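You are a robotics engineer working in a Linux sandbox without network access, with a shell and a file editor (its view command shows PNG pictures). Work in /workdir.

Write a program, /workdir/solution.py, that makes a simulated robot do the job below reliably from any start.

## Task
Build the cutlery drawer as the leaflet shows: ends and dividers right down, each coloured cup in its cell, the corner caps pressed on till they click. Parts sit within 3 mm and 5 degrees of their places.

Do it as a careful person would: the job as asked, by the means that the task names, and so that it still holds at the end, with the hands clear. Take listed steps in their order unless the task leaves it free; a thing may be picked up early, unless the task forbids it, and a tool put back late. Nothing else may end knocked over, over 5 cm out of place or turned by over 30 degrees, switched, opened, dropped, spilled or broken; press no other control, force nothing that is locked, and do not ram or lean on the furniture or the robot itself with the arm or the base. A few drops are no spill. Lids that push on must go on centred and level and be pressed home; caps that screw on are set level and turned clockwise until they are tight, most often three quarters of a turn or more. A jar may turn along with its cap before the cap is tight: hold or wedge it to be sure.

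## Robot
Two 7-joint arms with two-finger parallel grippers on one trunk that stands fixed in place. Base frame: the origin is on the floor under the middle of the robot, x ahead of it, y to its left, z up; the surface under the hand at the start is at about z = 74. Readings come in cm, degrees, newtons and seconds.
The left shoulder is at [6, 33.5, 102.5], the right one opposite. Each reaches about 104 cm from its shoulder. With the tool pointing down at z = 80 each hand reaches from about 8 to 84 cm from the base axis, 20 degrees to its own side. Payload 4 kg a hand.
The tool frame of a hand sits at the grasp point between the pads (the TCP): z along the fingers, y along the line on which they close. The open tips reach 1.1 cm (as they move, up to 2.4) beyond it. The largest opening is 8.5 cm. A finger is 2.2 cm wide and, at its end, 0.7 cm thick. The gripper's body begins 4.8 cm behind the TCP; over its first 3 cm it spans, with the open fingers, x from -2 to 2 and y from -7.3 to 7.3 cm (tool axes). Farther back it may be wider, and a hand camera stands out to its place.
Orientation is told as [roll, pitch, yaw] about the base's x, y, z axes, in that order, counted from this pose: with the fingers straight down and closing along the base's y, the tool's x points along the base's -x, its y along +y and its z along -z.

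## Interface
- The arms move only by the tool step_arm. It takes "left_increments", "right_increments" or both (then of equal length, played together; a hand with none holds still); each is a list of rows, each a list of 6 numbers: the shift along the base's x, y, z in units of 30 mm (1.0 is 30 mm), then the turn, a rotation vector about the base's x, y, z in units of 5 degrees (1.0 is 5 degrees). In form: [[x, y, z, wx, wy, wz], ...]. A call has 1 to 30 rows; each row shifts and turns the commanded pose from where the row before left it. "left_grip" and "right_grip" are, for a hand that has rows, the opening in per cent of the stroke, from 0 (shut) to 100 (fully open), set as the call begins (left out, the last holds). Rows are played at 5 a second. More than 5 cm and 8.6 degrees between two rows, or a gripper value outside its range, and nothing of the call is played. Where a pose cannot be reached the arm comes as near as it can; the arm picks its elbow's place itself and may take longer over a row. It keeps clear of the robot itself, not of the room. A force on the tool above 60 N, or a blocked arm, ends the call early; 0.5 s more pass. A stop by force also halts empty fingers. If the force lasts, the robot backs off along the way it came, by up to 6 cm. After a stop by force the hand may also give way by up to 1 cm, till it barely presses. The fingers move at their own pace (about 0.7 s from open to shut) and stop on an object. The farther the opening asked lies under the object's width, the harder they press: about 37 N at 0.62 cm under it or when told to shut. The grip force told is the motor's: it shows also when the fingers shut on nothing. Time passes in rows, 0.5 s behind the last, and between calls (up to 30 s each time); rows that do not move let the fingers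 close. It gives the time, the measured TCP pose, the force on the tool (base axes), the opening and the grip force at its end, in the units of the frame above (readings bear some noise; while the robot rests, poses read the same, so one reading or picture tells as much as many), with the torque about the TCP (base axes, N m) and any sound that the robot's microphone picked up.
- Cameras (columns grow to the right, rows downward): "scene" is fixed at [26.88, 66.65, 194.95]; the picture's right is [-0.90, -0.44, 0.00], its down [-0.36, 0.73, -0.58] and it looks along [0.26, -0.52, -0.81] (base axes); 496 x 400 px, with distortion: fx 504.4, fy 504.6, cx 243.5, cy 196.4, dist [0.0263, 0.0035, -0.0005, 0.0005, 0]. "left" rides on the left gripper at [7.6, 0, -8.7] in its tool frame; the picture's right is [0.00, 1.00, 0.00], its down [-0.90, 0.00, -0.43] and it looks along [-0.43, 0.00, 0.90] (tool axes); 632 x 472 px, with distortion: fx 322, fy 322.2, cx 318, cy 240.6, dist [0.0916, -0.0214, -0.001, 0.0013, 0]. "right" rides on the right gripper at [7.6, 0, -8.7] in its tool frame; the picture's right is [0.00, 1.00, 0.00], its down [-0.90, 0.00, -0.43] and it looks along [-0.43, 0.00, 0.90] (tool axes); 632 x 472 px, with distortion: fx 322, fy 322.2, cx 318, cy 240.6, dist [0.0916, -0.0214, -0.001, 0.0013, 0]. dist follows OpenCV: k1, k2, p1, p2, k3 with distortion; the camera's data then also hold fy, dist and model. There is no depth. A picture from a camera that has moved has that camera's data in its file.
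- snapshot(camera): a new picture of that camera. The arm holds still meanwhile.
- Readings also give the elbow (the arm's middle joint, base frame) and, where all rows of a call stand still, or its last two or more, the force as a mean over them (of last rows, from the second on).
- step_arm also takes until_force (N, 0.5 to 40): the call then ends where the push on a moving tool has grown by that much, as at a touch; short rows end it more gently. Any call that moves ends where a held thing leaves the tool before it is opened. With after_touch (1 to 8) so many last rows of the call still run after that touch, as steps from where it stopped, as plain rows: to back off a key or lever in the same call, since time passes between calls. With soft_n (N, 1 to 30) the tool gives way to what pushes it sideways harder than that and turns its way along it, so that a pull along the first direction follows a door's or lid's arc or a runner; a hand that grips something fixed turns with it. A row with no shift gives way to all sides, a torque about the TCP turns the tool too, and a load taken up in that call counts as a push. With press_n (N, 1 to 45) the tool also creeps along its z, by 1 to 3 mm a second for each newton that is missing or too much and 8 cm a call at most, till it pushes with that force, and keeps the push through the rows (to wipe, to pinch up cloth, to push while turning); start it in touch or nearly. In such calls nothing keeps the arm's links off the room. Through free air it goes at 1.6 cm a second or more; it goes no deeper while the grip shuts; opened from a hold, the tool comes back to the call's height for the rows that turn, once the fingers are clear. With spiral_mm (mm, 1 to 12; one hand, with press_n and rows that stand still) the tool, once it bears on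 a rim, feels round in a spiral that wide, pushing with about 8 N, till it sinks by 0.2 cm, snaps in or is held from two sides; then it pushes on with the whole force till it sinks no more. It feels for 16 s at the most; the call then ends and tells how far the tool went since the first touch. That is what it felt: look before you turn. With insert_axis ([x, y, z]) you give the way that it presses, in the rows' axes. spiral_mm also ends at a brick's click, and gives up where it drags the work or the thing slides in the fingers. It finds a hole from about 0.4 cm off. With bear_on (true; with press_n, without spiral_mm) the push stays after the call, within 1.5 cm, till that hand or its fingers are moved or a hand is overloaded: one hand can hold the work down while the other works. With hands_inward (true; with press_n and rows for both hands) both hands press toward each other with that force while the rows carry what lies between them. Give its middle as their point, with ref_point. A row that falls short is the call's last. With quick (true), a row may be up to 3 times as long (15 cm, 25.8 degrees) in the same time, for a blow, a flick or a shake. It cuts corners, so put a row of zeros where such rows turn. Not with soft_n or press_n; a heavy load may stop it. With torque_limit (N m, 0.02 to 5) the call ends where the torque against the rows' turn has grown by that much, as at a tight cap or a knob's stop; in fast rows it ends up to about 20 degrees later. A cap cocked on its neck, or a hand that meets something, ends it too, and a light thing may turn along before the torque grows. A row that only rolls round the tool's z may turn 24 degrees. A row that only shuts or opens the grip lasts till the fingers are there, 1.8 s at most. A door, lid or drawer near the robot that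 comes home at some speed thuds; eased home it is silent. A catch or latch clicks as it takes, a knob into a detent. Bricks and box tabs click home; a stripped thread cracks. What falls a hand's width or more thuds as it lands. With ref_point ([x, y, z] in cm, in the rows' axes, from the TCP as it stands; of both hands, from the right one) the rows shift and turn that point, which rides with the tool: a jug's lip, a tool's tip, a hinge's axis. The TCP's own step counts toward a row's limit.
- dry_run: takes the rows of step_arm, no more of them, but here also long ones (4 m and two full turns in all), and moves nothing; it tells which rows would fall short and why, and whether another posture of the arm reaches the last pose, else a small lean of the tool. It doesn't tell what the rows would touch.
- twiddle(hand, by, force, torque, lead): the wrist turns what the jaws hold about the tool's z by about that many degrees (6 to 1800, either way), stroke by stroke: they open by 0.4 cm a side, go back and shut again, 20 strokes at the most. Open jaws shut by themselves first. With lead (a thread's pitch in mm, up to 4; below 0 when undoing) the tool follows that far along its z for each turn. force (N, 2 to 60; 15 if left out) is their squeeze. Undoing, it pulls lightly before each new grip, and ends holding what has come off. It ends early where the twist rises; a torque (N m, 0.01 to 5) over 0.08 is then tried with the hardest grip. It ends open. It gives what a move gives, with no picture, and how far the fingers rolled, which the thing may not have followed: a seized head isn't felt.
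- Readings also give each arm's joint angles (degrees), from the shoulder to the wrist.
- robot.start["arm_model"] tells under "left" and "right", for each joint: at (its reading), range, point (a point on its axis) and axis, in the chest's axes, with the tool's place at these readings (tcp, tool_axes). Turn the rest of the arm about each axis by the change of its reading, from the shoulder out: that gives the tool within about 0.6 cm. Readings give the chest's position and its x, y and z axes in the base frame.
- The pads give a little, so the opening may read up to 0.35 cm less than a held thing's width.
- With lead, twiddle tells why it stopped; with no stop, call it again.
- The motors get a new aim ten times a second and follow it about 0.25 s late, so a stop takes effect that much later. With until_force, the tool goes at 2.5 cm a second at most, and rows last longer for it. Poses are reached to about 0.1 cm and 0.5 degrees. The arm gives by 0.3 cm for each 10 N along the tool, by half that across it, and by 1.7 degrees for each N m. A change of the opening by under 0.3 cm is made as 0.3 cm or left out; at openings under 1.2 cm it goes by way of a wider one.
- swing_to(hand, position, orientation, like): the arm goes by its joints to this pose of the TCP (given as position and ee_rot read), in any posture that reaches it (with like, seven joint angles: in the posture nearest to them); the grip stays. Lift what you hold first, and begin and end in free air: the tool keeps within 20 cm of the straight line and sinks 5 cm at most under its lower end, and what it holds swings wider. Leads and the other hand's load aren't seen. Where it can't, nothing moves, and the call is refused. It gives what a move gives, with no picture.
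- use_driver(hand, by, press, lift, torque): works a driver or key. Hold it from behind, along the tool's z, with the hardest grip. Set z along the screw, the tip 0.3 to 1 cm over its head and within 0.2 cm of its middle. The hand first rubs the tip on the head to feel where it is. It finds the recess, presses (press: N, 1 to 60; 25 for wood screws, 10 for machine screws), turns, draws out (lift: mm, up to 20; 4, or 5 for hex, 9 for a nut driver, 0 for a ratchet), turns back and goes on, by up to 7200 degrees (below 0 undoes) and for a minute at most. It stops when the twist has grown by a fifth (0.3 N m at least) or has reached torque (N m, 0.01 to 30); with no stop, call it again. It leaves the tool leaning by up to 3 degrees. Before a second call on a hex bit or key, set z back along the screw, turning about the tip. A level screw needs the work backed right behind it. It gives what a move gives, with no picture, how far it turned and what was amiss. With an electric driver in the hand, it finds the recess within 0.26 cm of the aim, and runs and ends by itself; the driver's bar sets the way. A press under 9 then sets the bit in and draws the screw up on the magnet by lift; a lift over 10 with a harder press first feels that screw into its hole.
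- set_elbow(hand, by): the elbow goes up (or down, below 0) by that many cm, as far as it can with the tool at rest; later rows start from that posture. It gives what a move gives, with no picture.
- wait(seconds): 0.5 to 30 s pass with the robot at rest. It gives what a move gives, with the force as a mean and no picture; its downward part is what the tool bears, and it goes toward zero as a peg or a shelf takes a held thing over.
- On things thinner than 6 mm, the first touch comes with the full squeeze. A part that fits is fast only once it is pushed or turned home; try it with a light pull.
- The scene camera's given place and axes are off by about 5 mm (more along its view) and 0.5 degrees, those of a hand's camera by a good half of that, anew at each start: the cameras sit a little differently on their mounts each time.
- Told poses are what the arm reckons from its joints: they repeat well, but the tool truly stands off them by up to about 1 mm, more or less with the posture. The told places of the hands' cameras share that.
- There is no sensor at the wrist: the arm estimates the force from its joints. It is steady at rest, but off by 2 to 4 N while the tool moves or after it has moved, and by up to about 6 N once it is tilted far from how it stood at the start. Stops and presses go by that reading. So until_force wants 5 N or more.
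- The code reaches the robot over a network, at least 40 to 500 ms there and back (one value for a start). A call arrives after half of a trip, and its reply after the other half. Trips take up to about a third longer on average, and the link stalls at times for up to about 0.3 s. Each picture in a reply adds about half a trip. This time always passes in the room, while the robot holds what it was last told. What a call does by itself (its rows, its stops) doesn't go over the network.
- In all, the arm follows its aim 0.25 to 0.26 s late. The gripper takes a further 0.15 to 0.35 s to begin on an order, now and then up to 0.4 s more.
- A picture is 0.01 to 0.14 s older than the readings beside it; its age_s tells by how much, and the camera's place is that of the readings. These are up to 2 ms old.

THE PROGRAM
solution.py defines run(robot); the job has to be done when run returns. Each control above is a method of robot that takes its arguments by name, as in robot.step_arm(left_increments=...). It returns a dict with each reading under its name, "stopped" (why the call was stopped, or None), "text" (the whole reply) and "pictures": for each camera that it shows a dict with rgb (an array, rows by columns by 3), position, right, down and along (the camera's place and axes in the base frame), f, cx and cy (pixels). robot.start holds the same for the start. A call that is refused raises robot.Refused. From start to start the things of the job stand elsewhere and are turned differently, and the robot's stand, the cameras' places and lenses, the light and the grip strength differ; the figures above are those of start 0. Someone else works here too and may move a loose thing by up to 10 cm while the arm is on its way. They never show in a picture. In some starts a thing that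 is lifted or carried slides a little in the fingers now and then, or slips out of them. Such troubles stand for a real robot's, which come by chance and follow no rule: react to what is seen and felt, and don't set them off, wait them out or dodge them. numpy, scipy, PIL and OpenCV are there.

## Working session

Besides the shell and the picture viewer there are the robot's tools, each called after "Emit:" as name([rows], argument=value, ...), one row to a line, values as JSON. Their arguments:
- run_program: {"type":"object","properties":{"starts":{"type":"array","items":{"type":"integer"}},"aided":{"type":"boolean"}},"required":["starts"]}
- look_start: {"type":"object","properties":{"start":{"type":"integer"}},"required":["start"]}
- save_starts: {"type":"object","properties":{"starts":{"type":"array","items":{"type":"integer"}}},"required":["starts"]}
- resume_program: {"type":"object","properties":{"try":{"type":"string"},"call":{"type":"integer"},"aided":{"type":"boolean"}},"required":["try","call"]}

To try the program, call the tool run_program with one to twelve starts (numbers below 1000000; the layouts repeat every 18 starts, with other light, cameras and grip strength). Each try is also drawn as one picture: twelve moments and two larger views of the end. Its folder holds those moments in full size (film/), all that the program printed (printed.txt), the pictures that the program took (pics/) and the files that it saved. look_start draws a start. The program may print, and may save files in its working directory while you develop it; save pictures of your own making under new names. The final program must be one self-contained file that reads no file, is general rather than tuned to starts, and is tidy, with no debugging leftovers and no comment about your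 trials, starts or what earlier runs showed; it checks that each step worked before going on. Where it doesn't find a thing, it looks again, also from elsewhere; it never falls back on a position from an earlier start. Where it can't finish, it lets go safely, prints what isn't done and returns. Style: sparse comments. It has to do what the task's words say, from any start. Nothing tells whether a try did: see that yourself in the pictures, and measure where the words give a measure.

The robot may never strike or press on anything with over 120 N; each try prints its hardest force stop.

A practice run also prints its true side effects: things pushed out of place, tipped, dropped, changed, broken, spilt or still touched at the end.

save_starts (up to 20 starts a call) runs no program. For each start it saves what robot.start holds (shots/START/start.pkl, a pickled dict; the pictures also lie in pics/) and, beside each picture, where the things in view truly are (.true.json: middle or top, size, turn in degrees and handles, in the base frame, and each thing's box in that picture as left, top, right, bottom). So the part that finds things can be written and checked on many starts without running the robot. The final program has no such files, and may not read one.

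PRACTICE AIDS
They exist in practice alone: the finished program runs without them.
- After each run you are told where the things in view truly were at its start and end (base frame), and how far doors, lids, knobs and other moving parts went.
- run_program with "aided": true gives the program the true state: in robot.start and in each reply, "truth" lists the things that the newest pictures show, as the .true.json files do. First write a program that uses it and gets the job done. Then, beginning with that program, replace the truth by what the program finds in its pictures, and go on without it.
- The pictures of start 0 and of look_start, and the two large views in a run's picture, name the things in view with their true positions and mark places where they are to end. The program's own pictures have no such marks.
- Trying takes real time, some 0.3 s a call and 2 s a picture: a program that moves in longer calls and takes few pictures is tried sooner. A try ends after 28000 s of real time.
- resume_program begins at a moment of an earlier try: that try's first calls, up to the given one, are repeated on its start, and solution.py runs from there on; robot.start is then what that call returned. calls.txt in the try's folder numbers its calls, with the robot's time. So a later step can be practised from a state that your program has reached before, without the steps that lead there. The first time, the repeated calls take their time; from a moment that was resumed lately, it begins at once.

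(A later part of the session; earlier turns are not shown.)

```bash
cd /workdir/dev; cat src/g_job.py
```

```text
# ---------------------------------------------------------------- the job

AREA = ((18, 102), (-74, 66))
# target, heading, elevation and distance of the left hand's views; the right hand's are their mirror images
SURVEY = (((64, 12, 78), 15, 58, 44), ((54, 36, 76), 75, 66, 42), ((62, 30, 76), 180, 88, 43),
          ((42, 6, 75), -90, 80, 36), ((60, 12, 78), -90, 60, 44))
PARTS = [("front", "front")] + [(paint + " cup", paint) for paint in CUPS] + [("long divider", "long")] * 2 \
    + [("cross divider", "cross")] * 2 + [("back", "back")] + [("corner cap", "cap")] * 4
SEARCH = ((0, 62), (90, 58), (-90, 58), (180, 82), (45, 42), (-45, 42))
# sideways tries when a part catches on its way in
NUDGES = [(0, 0), (0, 0), (0.2, 0), (-0.2, 0), (0, 0.2), (0, -0.2), (0.38, 0), (-0.38, 0), (0, 0.38), (0, -0.38)]
SEATED = 0.2


class Step:
    def __init__(self, name, paint, seat):
        self.name, self.paint, self.seat, self.part = name, paint, seat, None
        self.clicked, self.done = False, False


def steps_of(cups):
    return ([Step("the back", "back", shift(END_AT, 0, FLOOR) @ HALF_TURN), Step("the front", "front", shift(-END_AT, 0, FLOOR))]
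            + [Step("a cross divider", "cross", shift(x, 0, FLOOR) @ turn(z=90)) for x in CROSS_AT[::-1]]
            + [Step("a long divider", "long", shift(0, y, FLOOR)) for y in (LONG_AT, -LONG_AT)]
            + [Step(f"the {paint} cup", paint, shift(15.1, y, FLOOR)) for paint, y in zip(cups, (6.4, 0, -6.4))]
            + [Step("a corner cap", "cap", shift(x, y, RIM)) for x in (PIN_X, -PIN_X) for y in (PIN_Y, -PIN_Y)])


def feet(thing):
    """The corners of the foot that goes into the seat."""
    if thing.kind == "cap":
        return np.zeros((1, 3))
    if thing.kind == "front":
        return np.array([(0, -9.65, 0), (0, 9.65, 0)])
    return thing.shape.corners[::2]


def press_spots(thing):
    """Where a fingertip may push a part down."""
    top = np.array(EDGES[thing.kind][0].point, float)
    if thing.kind == "cup":
        return [top + rot(Z * 90 * k) @ X * 2.67 for k in range(4)]
    return [top + np.cross(EDGES[thing.kind][0].closing, Z) * along for along in ((8.7, -8.7) if thing.kind == "long" else (1.5, -1.5))]


def offset_from(thing, T):
    """How far the foot is above that pose, at most and at least, and how far beside it."""
    miss = apply(thing.T, feet(thing)) - apply(T, feet(thing))
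    return miss[:, 2].max(), miss[:, 2].min(), np.linalg.norm(miss[:, :2], axis=1).max()


class Builder:
    def __init__(self, robot):
        self.things = []
        self.arms = [Arm(robot, hand, self.things) for hand in HANDS]
        self.arms[0].mate, self.arms[1].mate = self.arms[::-1]
        self.shell, self.steps, self.spots, self.missing = None, [], [], []

    def scene(self):
        return [t for t in self.things if not t.lost]

    def sweep(self, nudge=(0, 0, 0), swing=0):
        """Pictures of the whole table."""
        views = []
        for arm in self.arms:
            side = SIDE[arm.hand]
            arm.mate.park()
            for target, heading, elevation, distance in SURVEY:
                with contextlib.suppress(Trouble):
                    arm.travel(viewing(np.add(target, nudge) * (1, side, 1), (heading + swing) * side, elevation, distance), OPEN)
                    views.append(arm.look())
        self.arms[1].park()
        return views

    def survey(self):
        self.shell = Thing("shell", "shell", None)
        leaflet = Thing("leaflet", "leaflet")
        parts = [Thing(name, "cup" if paint in CUPS else paint, None, paint=paint) for name, paint in PARTS]
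        views, cups = [], None
        for nudge, swing in (((0, 0, 0), 0), ((-7, 6, 0), 25), ((4, -6, 0), -20)):
            views += self.sweep(nudge, swing)
            for view in views:
                if not view.camera.error.any():
                    find_pads(view)
                    fit([view], [], reaches=(3, 2), calibrate=True)
            learn_table(views)
            if not self.things and find(views, self.shell, [shift(z=TABLE)], [], AREA):
                fit(views, [self.shell], reaches=(4, 3, 2), calibrate=True)
                find_leaflet(views, leaflet, self.shell)
                self.things += [self.shell, leaflet]
            for part in parts:
                rest = shift(z=TABLE + 0.5 * (part.kind in ("long", "cross")))
                if self.things and part not in self.things and find(views, part, [rest], self.things, AREA):
                    self.things.append(part)
            cups = self.things and read_plan(views, leaflet, self.things)
            if cups and all(part in self.things for part in parts):
                break
        if not cups:
            raise Trouble("the shell or the leaflet is not to be found")
        for kind, name in (("long", "long stand"), ("cross", "short stand")):
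            dividers = [t for t in self.things if t.kind == kind]
            if dividers:
                self.things.append(Thing(name, name, None))
                find_stand(views, self.things[-1], dividers, self.things[:-1])
        fit(views, [t for t in self.things if t.kind in DABS], self.things, (3, 2, 2), calibrate=True)
        for t in self.things: dbg("found", t.name, t.T[:3, 3], yaw_of(t.T), evidence(views, t, self.things)[1])  # dbg
        dbg("cams", cups, [a.camera.error for a in self.arms])  # dbg
        covered = Delaunay(np.vstack([apply(t.T, t.shape.corners)[:, :2] for t in self.things if t is not leaflet]))
        spots = np.array(list(itertools.product(np.arange(*AREA[0], 4.0), np.arange(*AREA[1], 4.0))))
        self.spots = spots[covered.find_simplex(spots) >= 0]
        self.things += [part for part in parts if part not in self.things]
        self.steps = steps_of(cups)

    def vantages(self, arm, points, facing=None):
        """Poses from which the arm's camera sees the points, the best first."""
        options = []
        for heading, elevation, distance in itertools.product(range(0, 360, 20), (34, 48, 64), (26, 34, 42)):
            T = viewing(points.mean(0), heading, elevation, distance)
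            cost = strain(arm.hand, T) + distance / 10 + (elevation / 25 if facing is not None else -elevation / 50)
            if cost < np.inf:
                cost -= 0 if facing is None else 2.5 * abs(facing @ rot(Z * heading) @ X)
                options.append((cost - 8 * len(arm.imagine(T).visible(points, arm.mate.obstacles())) / len(points), T))
        lower = balls(arm.mate.hand, raised(arm.mate.T, -9 * bool(arm.mate.load)))
        for _, T in sorted(options, key=lambda o: o[0]):
            if min(arm.apart([T]), ball_gap(balls(arm.hand, T), lower)) > 4.5 and arm.room([T], OPEN) > 2.5:
                yield T

    def watch(self, arm, points, facing=None, skip=0):
        """Brings a camera to bear on the points, if it can get there."""
        return any(arm.visit(T) for T in itertools.islice(self.vantages(arm, points, facing), skip, skip + 8))

    def watch_load(self, arm, also=np.zeros((0, 3))):
        """Has the other hand's camera look at the load: a plate from its face, a cap from between the fingers."""
        thing = arm.load
        points = thing.shape.points[::3] if thing.kind == "cap" else thing.shape.corners
        return self.watch(arm.mate, np.r_[apply(thing.T, points), also], arm.T[:3, int(thing.kind != "cap")], 3 * len(thing.mishaps))

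    def known(self, thing):
        return [t for t in self.scene() if t is not thing and t not in thing.riders]

    def search(self, thing):
        """Looks for a lost thing round where it last was, and then all over the table."""
        last, views, free = thing.T, [], [arm for arm in self.arms if not arm.load]

        def look_through(area, supports):
            rests = [shift(z=TABLE)] if thing is self.shell else tumbles(thing, supports)
            mark = find(views, thing, rests, self.known(thing), area, 12, thing is not self.shell) if len(views) > 1 else 0
            dbg("   search", len(STATES) - 1, len(views), thing.name, mark, *([apply(thing.T, thing.shape.middle), yaw_of(thing.T), tilt_of(thing.T)] if mark else []))  # dbg
            if mark and thing.kind == "back" and last is not None:
                thing.T = min((thing.T, flips(thing)[1]), key=lambda T: norm(gap(last, T)[3:]) + tilt_of(T))
            thing.T = thing.T if mark else last
            return mark

        if last is not None:
            centre = np.r_[apply(last, thing.shape.middle)[:2], TABLE + 2]
            for arm in sorted(free, key=lambda a: norm(SHOULDER[a.hand] - centre)):
                arm.mate.park()
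                views += [arm.look() for heading, elevation in SEARCH if arm.visit(viewing(centre, heading, elevation, 37))]
                follow_knocks(views, self.known(thing), apply(shift(z=TABLE - last[2, 3]) @ last, thing.shape.skin[::9]))
                if look_through(centre[:2, None] + (-24, 24), (0, 1.5) if thing.kind not in ROUND else (0,)) > 0.75:
                    return
        if thing.lost and len(free) > 1:
            views += self.sweep(np.random.default_rng(len(thing.mishaps)).uniform(-5, 5, 3) * (1, 1, 0))
            look_through(AREA, (0, 1.5, 6.8))
        if thing.lost:
            thing.mishaps.append(np.eye(4))

    def confirm(self, views, thing, steady=True):
        before = thing.T
        mark = track(views, thing, self.scene(), steady=steady)
        dbg("   seen", len(STATES) - 1, thing.name, thing.T[:3, 3], yaw_of(thing.T), mark)  # dbg
        if mark < ENOUGH.get(thing.kind, 0.5) - 0.1:
            thing.T, thing.lost = before, True
            raise Trouble(f"the {thing.name} is not where it was")

    def close_on(self, arm, thing, grasp):
        arm.grip(max(0, grasp.width - (0.45 if thing.kind == "cup" else 0.8)))
        dbg("   gripped", arm.width, grasp.width)  # dbg
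        if not -0.45 < arm.width - grasp.width < 0.3:
            raise Trouble(f"the grip on the {thing.name} failed")

    def pick(self, move, thing):
        arm, grasp = move.arm, move.grasp
        thing.T = move.start
        width = opening(thing.T @ grasp.T, grasp, self.known(thing))
        thing.mishaps.append(thing.T @ grasp.T)
        arm.mate.park()
        arm.travel(backed_off(thing.T @ grasp.T, 11), OPEN)
        self.confirm([arm.look()], thing)
        try:
            arm.play([arm.T] * 2 + between(arm.T, backed_off(thing.T @ grasp.T, max(grasp.depth, 1) + 1.2), 1.5), width, until_force=8)
            self.confirm([arm.look()], thing)
            tool = thing.T @ grasp.T
            above = backed_off(tool, grasp.depth + 0.8)
            arm.play(between(arm.T, above, 0.5) + between(above, tool, 0.45) + [tool], until_force=7)
            dbg("   round", gap(arm.T, tool))  # dbg
            if norm(gap(arm.T, tool)[:3]) > 0.35:
                raise Trouble(f"the fingers do not get round the {thing.name}")
            self.close_on(arm, thing, grasp)
        except Trouble:
            arm.grip(width)
            arm.line(backed_off(arm.T, grasp.depth + 2), 1.0)
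            thing.lost = True
            raise
        thing.mishaps.pop()
        arm.take(thing, grasp)
        arm.line(backed_off(arm.T, 2.5), 0.8)

    def measure(self, arm, watched, with_shell=True):
        """Finds the load in the fingers, and the shell, as the holding arm reckons."""
        thing, views = arm.load, [arm.look()] + ([arm.mate.look()] if watched else [])
        views[-1].sway, views[0].sway = (0.1, 0.1), (0.005, 0.005)
        shell, scene, before = self.shell, self.scene(), thing.T
        if thing.kind == "cap":
            thing.T, frame, spans = arm.T @ inv(arm.grasp.T), pose(thing.T[:3, 3]), (0, 0, 1.0, 0, 0, 0)
            loose = thing.loosened((0.05, 0.05, 0.3, 1.0, 1.0, 0.1))
        else:
            frame, spans = arm.T @ shift(z=1), (1.0, 0, 1.4, 0, 8, 0)
            loose = thing.loosened((0.3, 0.08, 0.3, 0.6, 2.2, 0.6), arm.T[:3, :3])
        with loose, shell.loosened((1, 1, 0.1, 0.12, 0.12, 4)):
            if with_shell:
                shell.T = standing(*shell.T[:2, 3], yaw_of(shell.T))
                self.confirm(views, shell, False)
            mark = track(views, thing, scene, frame, spans)
            fit(views, [thing] + [shell] * with_shell, scene, (3, 2, 2))
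        dbg("   in hand", mark, gap(before, thing.T), views[-1].error)  # dbg
        if mark < 0.35:
            thing.T = before
            if thing.kind != "cap":
                raise Trouble(f"the {thing.name} is not to be seen in the fingers")
        arm.hold = inv(thing.T) @ arm.T

    def set_in(self, arm, place):
        """Lowers the load to a pose in the shell's axes, stage by stage under both cameras."""
        thing, nudges, goal = arm.load, iter(NUDGES[1:]), place
        entry = (PIN_TOP if thing.kind == "cap" else RIM) - goal[2, 3]
        stages = {"cap": (-0.9,), "cup": (entry - 2, 0), "long": (entry - 0.9, 3.1, 1.6, -0.35)}.get(thing.kind, (entry - 0.9, 2.5, -0.35))

        def aim(height):
            return raised(self.shell.T @ goal, height) @ arm.hold

        arm.travel(aim(entry + 2.2))
        watched = self.watch_load(arm, apply(raised(self.shell.T @ goal, entry + 0.5), feet(thing) * 1.1))
        stopped, tolerance = False, 0.11
        for _ in range(26):
            self.measure(arm, watched)
            high, low, aside = offset_from(thing, self.shell.T @ goal)
            dbg("   at", high, low, aside, gap(thing.T, self.shell.T @ goal))  # dbg
            if high < (0.35 if thing.kind == "cup" else 0.14 + 0.1 * stopped) and aside < 0.35 and thing.kind != "cap":
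                return
            outside = low > entry - 0.25 or thing.kind == "cap"
            if low < entry + 0.3 and (aside > 0.6 or outside):
                arm.line(raised(arm.T, entry + 0.8 - low), 0.8)
                goal = shift(*next(nudges, NUDGES[0])) @ place
                height = entry + 0.8
            elif outside and high < entry + 1.3 and aside < tolerance and high - low < 2 * tolerance:
                height = stages[0]
            elif outside:
                height, tolerance = entry + 0.8, tolerance + 0.025
            elif stopped or high - low > 0.5:
                height = high + 0.9
            else:
                height = next(h for h in stages if h < low - 0.6 or h == stages[-1])
            if posture(arm.hand, aim(height))[0] > STRETCH + 0.7:
                raise Trouble(f"the place of the {thing.name} is out of reach")
            if height > high - 0.2 or height > entry:
                stopped = arm.line(aim(height), 0.8, 2)
                continue
            brink = aim(min(low, max(height + 0.9, 0.9 if thing.kind == "cap" else 0.4)))
            stopped = arm.play(between(arm.T, brink, 0.45) + between(brink, aim(height), 0.15) + [aim(height)], until_force=8)
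            if thing.kind == "cap": dbg("   cap at", offset_from(thing, self.shell.T @ goal))  # dbg
            if thing.kind == "cap" and ("snap" in arm.heard or offset_from(thing, self.shell.T @ goal)[0] < 0.3):
                return
        raise Trouble(f"the {thing.name} does not go in")

    def let_go(self, arm):
        arm.load = None
        arm.grip(arm.grasp.width + LET_GO)
        clear = raised(arm.T, arm.grasp.depth + 1)
        arm.play(between(arm.T, clear, 0.8) + between(clear, within_reach(arm.hand, raised(arm.T, 9)), 2))

    def put_down(self, arm, T):
        thing = arm.load
        arm.travel(raised(T, 2.5) @ arm.hold)
        if thing.kind not in ROUND:
            with contextlib.suppress(Trouble):
                self.measure(arm, self.watch_load(arm), False)
        if thing.lost:
            raise Trouble(f"the {thing.name} slipped out")
        if not arm.line(raised(T, 1.0) @ arm.hold, 0.45, until_force=8):
            arm.line(raised(T, -0.3) @ arm.hold, 0.15, until_force=6)
        dbg("   down", gap(T, thing.T))  # dbg
        if not arm.grasp.seats:
            arm.line(raised(arm.T, 0.25), 0.15)
        self.let_go(arm)
        thing.T, thing.lost = T, not arm.grasp.seats or tilt_of(T) > 1

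    def hand_over(self, giver, T, grasp):
        """Passes the load to the other hand."""
        thing, taker = giver.load, giver.mate
        taker.park()
        giver.travel(T @ giver.hold)
        taker.travel(thing.T @ grasp.T @ shift(z=-10), OPEN)
        width = grasp.width + SLACKS[0]
        try:
            self.measure(giver, True, False)
            tool = thing.T @ grasp.T
            taker.play([taker.T] * 3 + between(taker.T, tool @ shift(z=-grasp.depth - 2), 1.2), width, until_force=8)
            taker.line(tool, 0.5, until_force=7)
            dbg("   round", gap(taker.T, tool))  # dbg
            if norm(gap(taker.T, tool)[:3]) > 0.5:
                raise Trouble(f"the fingers do not get round the {thing.name}")
            self.close_on(taker, thing, grasp)
        except Trouble:
            taker.grip(width)
            taker.line(T @ grasp.T @ shift(z=-10), 1.2)
            raise
        giver.load = None
        taker.take(thing, grasp)
        giver.grip(giver.grasp.width + 1.5)
        giver.line(giver.T @ shift(z=-10), 1.2)
        giver.park()

    def inspect(self, views, thing, seat):
        """Finds a part at its seat; tells how far above and beside it it is."""
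        shell, scene = self.shell, self.scene()
        for view in views:
            view.sway = (0.07, 0.07)
        with shell.loosened((1, 1, 0.1, 0.12, 0.12, 4)), thing.loosened((0.3, 0.3, 0.3, 2.0, 2.0, 0.1 if thing.kind == "cap" else 2.0)):
            self.confirm(views, shell, False)
            thing.T = shell.T @ seat
            mark = track(views, thing, scene, thing.T, (0.4, 0.4, 2.2 if thing.kind == "cup" else 1.2, 0, 0, 0))
            fit(views, [shell, thing], scene, (3, 2, 2))
        high, _, aside = offset_from(thing, shell.T @ seat)
        dbg("   inspect", thing.name, mark, high, aside, gap(shell.T @ seat, thing.T))  # dbg
        return (high, aside) if mark > 0.35 else (np.inf, np.inf)

    def press(self, thing, spot, forces):
        """Pushes straight down on a spot of a part with the shut fingertips; tells whether it clicked."""
        options = []
        for arm, twist, lean, heading in itertools.product(self.arms, range(0, 360, 30), (0, 12, 24, 36), (-30, 0, 30)):
            R = rot(rot(Z * heading) @ Y * -lean) @ rot(Z * (twist + yaw_of(self.shell.T))) @ DOWN
            hold = pose(R=R) @ shift(*-np.r_[np.clip(-R[2, :2] / 0.15, -1, 1) * (0.75, 0.6), tip_reach(0)])
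            tool = pose(apply(thing.T, spot)) @ hold
            options.append((effort(arm, tool, thing.mishaps) - 4 * R[2, 1] ** 2 + (lean / 15) ** 2 + 0.3 * arm.parked(), arm, hold))
        for cost, arm, hold in sorted(options, key=lambda o: o[0]):
            if cost < np.inf and fits_in(pose(apply(thing.T, spot)) @ hold, ((0, 0), (0, 3)), self.known(thing), 0.2):
                break
        else:
            raise Trouble(f"the {thing.name} cannot be pressed")
        thing.mishaps.append(pose(apply(thing.T, spot)) @ hold)
        arm.travel(pose(apply(thing.T, spot) + Z * 7) @ hold, 4.5)
        self.confirm([arm.look()], self.shell)
        touch, arm.heard = pose(apply(thing.T, spot)) @ hold, ""
        arm.play([arm.T] * 3 + between(arm.T, raised(touch, 0.9), 1.0) + [raised(touch, 0.9)], 0)
        arm.line(raised(touch, -0.8), 0.15, until_force=8)
        dbg("   touched", gap(touch, arm.T)[:3], arm.force)  # dbg
        for force in forces:
            if "snap" not in arm.heard and arm.T[2, 3] > touch[2, 3] - 2:
                arm.play([arm.T] * 10, press_n=force, insert_axis=[0, 0, -1])
                dbg("   pressed", force, gap(touch, arm.T)[:3], arm.force)  # dbg
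        arm.play(between(arm.T, raised(touch, 1.5), 0.6) + between(raised(touch, 1.5), within_reach(arm.hand, raised(touch, 8)), 2))
        arm.grip(OPEN)
        return "snap" in arm.heard

    def next_move(self, step):
        """The part to use for a step, and what to do with it first."""
        for thing in self.things:
            if thing.lost and len(thing.mishaps) < 12 and (thing.T is not None and thing not in self.missing or thing is self.shell):
                self.search(thing)
                self.missing += [thing] * thing.lost
        if self.shell.lost:
            raise Trouble("the shell is not to be found")
        loose = [arm.load for arm in self.arms if arm.load] or [t for t in self.things if t.paint == step.paint and t.seat is None]
        if all(t.lost for t in loose):
            self.search(loose[0])
        planners, goals = [Planner(self.arms, t) for t in loose if not t.lost], release_poses(loose[0], self.shell.T @ step.seat)
        if not planners:
            raise Trouble(f"the {loose[0].name} is not to be found")
        move, planner = min(((p.plan(goals, self.spots), p) for p in planners), key=lambda m: m[0].cost)
        if move.cost == np.inf and planner.holder:
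            move = planner.put_away(self.spots)
        dbg(" plan", step.name, move.cost, move.arm.hand, move.end, move.grasp.width, move.goal is not None and move.goal[:3, 3])  # dbg
        if move.cost == np.inf:
            planner.thing.lost = not planner.holder
            raise Trouble(f"there is no way to bring the {planner.thing.name} to its place")
        return planner.thing, move

    def bring(self, step):
        """Gets a part to the step's seat, with fresh grips on the way if one grip cannot do."""
        for _ in range(7):
            thing, move = self.next_move(step)
            arm, place = move.arm, inv(self.shell.T) @ move.goal
            if not arm.load:
                self.pick(move, thing)
            thing.mishaps.append(move.goal @ arm.hold)
            arm.heard = ""
            if move.end == "seat":
                self.set_in(arm, place)
                self.let_go(arm)
            elif move.end == "table":
                self.put_down(arm, move.goal)
            else:
                self.hand_over(arm, move.goal, move.onward)
            thing.mishaps.pop()
            if move.end == "seat":
                step.part, step.clicked = thing, "snap" in arm.heard
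                step.seat = thing.seat = min(alike(thing, step.seat), key=lambda T: norm(gap(T, place)[3:]))
                self.shell.riders.append(thing)
                return
        raise Trouble(f"the {thing.name} does not get to its place")

    def settle(self, step):
        """Makes sure that the step's part is right down, and a cap clicked on."""
        thing = step.part
        for attempt in range(4):
            near = [arm for arm in self.arms if not arm.parked()]
            if attempt or not near:
                near = [arm for arm in self.arms if self.watch(arm, apply(thing.T, thing.shape.corners), skip=2 * attempt)]
            high, aside = self.inspect([arm.look() for arm in near], thing, step.seat)
            if high < np.inf:
                thing.seat = inv(self.shell.T) @ thing.T
            if high < (0.45 if thing.kind == "cap" else SEATED) and aside < 0.3 and (thing.kind != "cap" or step.clicked):
                thing.seat = thing.seat if thing.kind == "cup" else step.seat
                thing.T, step.done = self.shell.T @ thing.seat, True
                return
            if thing.kind == "cap" and high < 0.45 and aside < 0.4:
                thing.seat = raised(step.seat, 0.1)
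                step.clicked = self.press(thing, Z * 1.3, (30, 38, 45))
            elif attempt and thing.kind != "cap" and high < 2.5 and aside < 0.5:
                self.press(thing, max(press_spots(thing), key=lambda spot: apply(thing.T, spot)[2]), (8 + 6 * attempt,))
            elif attempt:
                break
        if thing.kind == "cap" and high < 0.45 and aside < 0.3:
            raise Trouble(f"the {thing.name} has not clicked")
        self.shell.riders.remove(thing)
        step.part, thing.seat, thing.lost = None, None, True
        raise Trouble(f"the {thing.name} is not in its place")

    def carry_out(self, step):
        for _ in range(9):
            checkpoint(self, step)  # dbg
            try:
                if self.shell.lost:
                    self.search(self.shell)
                if not step.part:
                    self.bring(step)
                self.settle(step)
                return True
            except Trouble as trouble:
                print(f"Trying again with {step.name}: {trouble}.")
                dbg("!!", trouble)  # dbg
        return False

    def withdraw(self):
        """Puts down what is still held and takes both hands away."""
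        for arm in self.arms:
            with contextlib.suppress(Trouble):
                if arm.load:
                    move = Planner(self.arms, arm.load).put_away(self.spots)
                    if move.cost < np.inf:
                        self.put_down(arm, move.goal)
        for arm in self.arms:
            with contextlib.suppress(Trouble):
                arm.park()


def run(robot):
    builder = Builder(robot)
    try:
        builder.survey()
        for step in builder.steps:
            if not builder.carry_out(step) and step.paint in ("back", "front", "cross", "long"):
                break
    except Trouble as trouble:
        print(f"Not done: {trouble}.")
    builder.withdraw()
    for step in builder.steps:
        if not step.done:
            print(f"Not done: {step.name} is not in its place.")
```

```bash
cd /workdir/dev; cat src/c_fit.py; cat dbghead.py
```

```text
# ---------------------------------------------------------------- edge fitting

MOUNT = pose((7.626, 0, -8.617), rot(Z * 90) @ rot(X * -25.5))
ON_TABLE = (1.0, 1.0, 0.02, 0.05, 0.05, 4.0)
ANYHOW = (1.0, 1.0, 1.0, 6.0, 6.0, 6.0)


class Thing:
    """A shape with a pose, and riders that move with it."""

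    def __init__(self, name, kind, T=None, paint=None):
        self.name, self.kind, self.place, self.paint = name, kind, T, paint or kind
        self.shape, self.lost, self.riders, self.seat = SHAPES[kind], False, [], None
        self.loose, self.axes = ON_TABLE, np.eye(3)
        self.mishaps = []

    @contextlib.contextmanager
    def loosened(self, loose, axes=np.eye(3)):
        """Says how far a fit may shift and turn it, in these axes."""
        before, self.loose, self.axes = (self.loose, self.axes), loose, axes
        try:
            yield
        finally:
            self.loose, self.axes = before

    @property
    def T(self):
        return self.place

    @T.setter
    def T(self, T):
        self.place = T
        for rider in self.riders:
            rider.T = T @ rider.seat


class Camera:
    """What a hand camera's mount is off by, and how far its edges bleed into the dark (px)."""

    def __init__(self):
        self.error = np.zeros(7)
        self.table_tone = np.array([0.17, -0.3, 4.8])


def edge_field(logs, full):
    """Sharp edges, one from `full` on, times the cosine and sine of twice their direction."""
    dx, dy = cv2.Sobel(logs, cv2.CV_32F, 1, 0, scale=1 / 8), cv2.Sobel(logs, cv2.CV_32F, 0, 1, scale=1 / 8)
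    field = np.dstack([(dy * dy - dx * dx).sum(2), -2 * (dx * dy).sum(2)])
    power = np.linalg.norm(field, axis=2) + 1e-9
    ridge = np.sqrt(power) - 0.9 * cv2.GaussianBlur(np.sqrt(power), (0, 0), 1.3)
    return field * (np.clip(ridge / full, 0, 1) / power)[..., None]


class View:
    def __init__(self, picture, camera, width):
        self.picture, self.camera, self.width = picture, camera, width
        self.image = picture["rgb"].astype(np.float32)
        axes = Rotation.from_matrix(np.stack([picture[k] for k in ("right", "down", "along")], 1)).as_matrix()
        self.tool = pose(picture["position"], axes) @ inv(MOUNT)
        self.error = np.zeros(6)
        self.sway = (0.03, 0.04)
        self.blockers = []

    @property
    def eye(self):
        return moved(self.tool, self.error) @ moved(MOUNT, self.camera.error[:6])

    def logs(self):
        return np.log(cv2.GaussianBlur(self.image, (0, 0), 0.8) + 8)

    def tones(self):
        red, green, blue = self.logs.transpose(2, 0, 1)
        return np.dstack([red - green, blue - green, self.logs.mean(2)])

    def edges(self):
        return edge_field(self.logs, 0.025)

    def clear(self):
        """One where the camera's own hand is out of the way."""
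        p, (rows, columns) = self.picture, self.image.shape[:2]
        u, v = np.meshgrid(np.linspace(0, columns, 80), np.linspace(0, rows, 60))
        far = apply(MOUNT, np.c_[(u.ravel() - p["cx"]) / p["f"], (v.ravel() - p["cy"]) / p["f"], np.ones(u.size)] * 30)
        hidden = hand_shape(round(self.width, 1), False).hides(far, MOUNT[:3, 3], 0.25).reshape(u.shape)
        return cv2.resize(1 - hidden.astype(np.float32), (columns, rows))

    def sample(self, layer, points):
        """A layer's values at the points, and whether they are in view."""
        uv, inside = self.project(points)
        flat = uv.reshape(-1, uv.shape[-2], 2).astype(np.float32)
        values = cv2.remap(layer, flat, None, cv2.INTER_LINEAR, borderMode=cv2.BORDER_REPLICATE)
        clear = cv2.remap(self.clear, flat, None, cv2.INTER_LINEAR).reshape(inside.shape) > 0.9
        return values.reshape(inside.shape + layer.shape[2:]), inside & clear

    def scale(self, points):
        """Pixels to a centimetre at the points."""
        return self.picture["f"] / np.linalg.norm(points - self.eye[:3, 3], axis=1)

    def pixels(self, local):
        p = self.picture
        depth = np.maximum(local[..., 2], 0.5)
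        x, y = local[..., 0] / depth, local[..., 1] / depth
        r2 = np.minimum(x * x + y * y, 2.0)
        k1, k2, p1, p2, k3 = p["dist"]
        scale = 1 + r2 * (k1 + r2 * (k2 + r2 * k3))
        return np.stack([p["f"] * (x * scale + 2 * p1 * x * y + p2 * (r2 + 2 * x * x)) + p["cx"],
                         p["fy"] * (y * scale + 2 * p2 * x * y + p1 * (r2 + 2 * y * y)) + p["cy"]], -1)

    def project(self, points, border=5):
        local = apply(inv(self.eye), points)
        uv = self.pixels(local)
        size = np.array(self.image.shape[1::-1])
        return uv, (local[..., 2] > 3) & (uv > border).all(-1) & (uv < size - 1 - border).all(-1)

    def visible(self, points, things, own=None):
        eye = self.eye[:3, 3]
        keep = np.flatnonzero(self.project(points)[1])
        solids = [(t.shape, t.T, -0.03 if t is own else 0.1) for t in things] + self.blockers
        solids.append((hand_shape(round(self.width, 1), False), moved(self.tool, self.error), 0.06))
        for shape, T, pad in solids:
            back = inv(T)
            keep = keep[~shape.hides(apply(back, points[keep]), apply(back, eye), pad)]
        return keep

    def edge_offsets(self, uv, normals, reach):
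        """Distance along each normal to the strongest edge nearby, its strength and its sign."""
        far = np.ceil(reach.max()) + 1.5
        steps = np.arange(-far, far + 0.01, 0.5)
        along = np.stack([-normals[:, 1], normals[:, 0]], 1)
        profile = 0
        for aside in (-1.2, 0, 1.2):
            at = ((uv + along * aside)[:, None] + normals[:, None] * steps[:, None]).astype(np.float32)
            profile = profile + cv2.remap(self.image, at, None, cv2.INTER_CUBIC, borderMode=cv2.BORDER_REPLICATE) / 3
        slope = (profile[:, 4:] + profile[:, 3:-1] - profile[:, 1:-3] - profile[:, :-4]) / 2
        g = np.linalg.norm(slope, axis=2)
        peaks = (g[:, 1:-1] >= g[:, :-2]) & (g[:, 1:-1] > g[:, 2:])
        spread = (steps[3:-3] / reach[:, None]) ** 2
        score = peaks * g[:, 1:-1] * np.exp(-spread) * (spread <= 1)
        row, best = np.arange(len(uv)), score.argmax(1) + 1
        a, b, c = g[row, best - 1], g[row, best], g[row, best + 1]
        offset = steps[best + 2] + np.clip(0.25 * (a - c) / np.minimum(a - 2 * b + c, -1e-6), -0.5, 0.5)
        strength = b * (score.max(1) > 0) * 140 / (60 + profile[row, best + 2].mean(1))
        return offset, strength, np.sign(slope[row, best].sum(1))


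def outline(view, thing, things, inner=0.9):
    """The edge points of a thing that a view should show, with their directions and weights."""
    shape, T = thing.shape, thing.T
    points, dirs = apply(T, shape.points), shape.dirs @ T[:3, :3].T
    normals = shape.normals @ T[:3, :3].T
    sight = view.eye[:3, 3] - points
    sight /= np.linalg.norm(sight, axis=1, keepdims=True)
    facing = np.einsum("nij,nj->ni", normals, sight)
    is_post = ~normals[:, 1].any(1)
    out = normals.sum(1)
    side = np.cross(dirs, sight)
    foreshortening = np.linalg.norm(side, axis=1)
    side /= np.maximum(foreshortening, 1e-6)[:, None]
    side *= np.where(np.where(is_post, shape.normals[:, 0, 2], (side * out).sum(1)) < 0, -1, 1)[:, None]
    silhouette = (facing.min(1) < 0) | is_post
    bulge = np.where(silhouette[:, None], side, out * 0.707)
    solid = points + np.where(is_post[:, None], bulge * shape.radii[:, None], 0)
    points = points + (bulge - np.where(is_post[:, None], 0, out)) * shape.radii[:, None]
    weights = shape.weights * np.where(silhouette, np.where(np.abs(facing).min(1) < 0.1, 0.6, 1.0), inner)
    usable = ((facing.max(1) > 0.06) | is_post) & (foreshortening > 0.25) & (silhouette | (facing.min(1) > 0.15))
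    if thing.kind == "pads":
        return points, dirs, shape.weights
    keep = np.flatnonzero(usable)
    keep = keep[view.visible(solid[keep], things, thing)]
    return points[keep], dirs[keep], weights[keep]


def outlines(view, thing, things, inner=0.9, without=()):
    """The same for a thing together with its riders."""
    parts = [thing] + [rider for rider in thing.riders if rider not in without]
    return map(np.concatenate, zip(*(outline(view, part, things, inner) for part in parts)))


def edge_terms(view, points, dirs, reach):
    eye = view.eye
    local = apply(inv(eye), points)
    uv = view.pixels(local)
    along = view.pixels(local + 0.01 * dirs @ eye[:3, :3]) - uv
    normals = np.stack([-along[:, 1], along[:, 0]], 1) / np.linalg.norm(along, axis=1, keepdims=True)
    gain = np.stack([((view.pixels(local + 1e-3 * a) - uv) * normals).sum(1) * 1e3 for a in np.eye(3)], 1)
    offset, strength, sign = view.edge_offsets(uv, normals, reach)
    return gain @ eye[:3, :3].T, offset + view.camera.error[6] * sign, strength, sign


def motion_terms(gain, points, T, axes):
    return np.c_[gain @ axes, np.radians(np.cross(points - T[:3, 3], gain)) @ axes]


def fit(views, free, scene=(), reaches=(5, 4, 3, 2, 2), calibrate=False, steady=False):
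    """Moves the free things (and the views a little) till their edges lie on those of the pictures."""
    scene = list(free) + [t for t in scene if t not in free]
    priors = [t.T for t in free]
    cameras = list(dict.fromkeys(v.camera for v in views)) if calibrate else []
    pads = Thing("pads", "pads")
    first_view = 6 * len(free)
    first_camera = first_view + 6 * len(views)
    size = first_camera + 7 * len(cameras)
    for reach in reaches:
        state = np.concatenate([(gap(T0, t.T).reshape(2, 3) @ t.axes).ravel() for t, T0 in zip(free, priors)]
                               + [v.error for v in views] + [c.error for c in cameras])
        stiffness = np.concatenate([t.loose for t in free] + [np.repeat(v.sway, 3) for v in views]
                                   + [np.full(7, 0.3)] * len(cameras)) ** -2.0
        H, b = np.diag(stiffness), -stiffness * state
        for j, view in enumerate(views):
            tool = pads.T = moved(view.tool, view.error)
            for i, thing in enumerate(list(free) + [pads] * (calibrate and view.width > 8.4)):
                points, dirs, weights = outlines(view, thing, scene, 0.2, free)
                if len(points) < 4:
                    continue
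                pixels = 2 + (reach - 2) * np.clip(view.scale(points) / 7, 1, 1 if thing is pads else 3)
                gain, offset, strength, sign = edge_terms(view, points, dirs, pixels)
                w = np.clip((strength - 8) / 25, 0, 1) * weights / (1 + (offset / (0.35 * pixels)) ** 2) ** 2 * 2
                terms, slots = [], []
                if thing is not pads:
                    terms += [motion_terms(gain, points, thing.T, thing.axes), -motion_terms(gain, points, tool, np.eye(3))]
                    slots += [6 * i + np.arange(6), first_view + 6 * j + np.arange(6)]
                if calibrate:
                    terms += [-motion_terms(gain, points, view.eye, tool[:3, :3]), -sign[:, None]]
                    slots.append(first_camera + 7 * cameras.index(view.camera) + np.arange(7))
                J, slots = np.hstack(terms), np.concatenate(slots)
                H[np.ix_(slots, slots)] += J.T @ (J * w[:, None])
                b[slots] += J.T @ (w * offset)
        step = np.linalg.solve(H, b)
        for i, thing in enumerate(free):
            thing.T = moved(thing.T, (step[6 * i:6 * i + 6].reshape(2, 3) @ thing.axes.T).ravel())
        for j, view in enumerate(views):
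            view.error = view.error + step[first_view + 6 * j:][:6] * (not steady)
        for k, camera in enumerate(cameras):
            camera.error = camera.error + step[first_camera + 7 * k:][:7]


def find_pads(view):
    """A first guess of a camera's place on its mount, from where it sees the open fingers."""
    shape = SHAPES["pads"]
    grey = cv2.GaussianBlur(np.log(view.image.mean(2) + 15), (0, 0), 1.2)
    slope = np.dstack([cv2.Sobel(grey, cv2.CV_32F, 1, 0), cv2.Sobel(grey, cv2.CV_32F, 0, 1)])
    local = apply(inv(MOUNT), shape.points)
    along = view.pixels(local + 0.01 * shape.dirs @ MOUNT[:3, :3]) - view.pixels(local)
    normals = np.stack([-along[:, 1], along[:, 0]], 1) / np.linalg.norm(along, axis=1, keepdims=True)
    offsets = np.array(list(itertools.product(np.linspace(-0.7, 0.7, 29), repeat=3)))
    uv = view.pixels(local - (offsets @ MOUNT[:3, :3])[:, None]).astype(np.float32)
    score = np.minimum(np.abs((cv2.remap(slope, uv, None, cv2.INTER_LINEAR) * normals).sum(2)), 1.0).mean(1)
    view.camera.error[:3] = offsets[np.argmax(score - 0.05 * (offsets ** 2).sum(1))]


import pickle, time
np.set_printoptions(precision=2, suppress=True, linewidth=200)
def dbg(*a):
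    with open('log.txt', 'a') as f: print(*[round(float(x), 2) if isinstance(x, (float, np.floating)) else x for x in a], file=f)
DEBUG = False
STATES = []
MARKS = []
def freeze(things):
    sh = [t for t in things if t.kind == 'shell']
    return [dict(name=t.name, kind=t.kind, paint=t.paint, T=t.T, lost=t.lost, seat=t.seat, rider=bool(sh) and t in sh[0].riders) for t in things]
def dump(arm):
    STATES.append(dict(hand=arm.hand, things=freeze(arm.things), error=arm.camera.error, tone=arm.camera.table_tone, width=arm.width, mate=(arm.mate.T, arm.mate.width),
                       load=arm.things.index(arm.load) if arm.load else None, hold=arm.hold))
    pickle.dump((STATES, MARKS), open('state.pkl', 'wb'))
def checkpoint(b, step):
    MARKS.append(dict(step=[s is step for s in b.steps].index(True), things=freeze(b.things), cams=[(a.camera.error, a.camera.table_tone) for a in b.arms], spots=b.spots, clock=b.arms[0].clock))
    pickle.dump((STATES, MARKS), open('state.pkl', 'wb'))
    dbg('==', len(MARKS) - 1, step.name, 'clock', b.arms[0].clock, 'cpu', round(time.process_time()))
```

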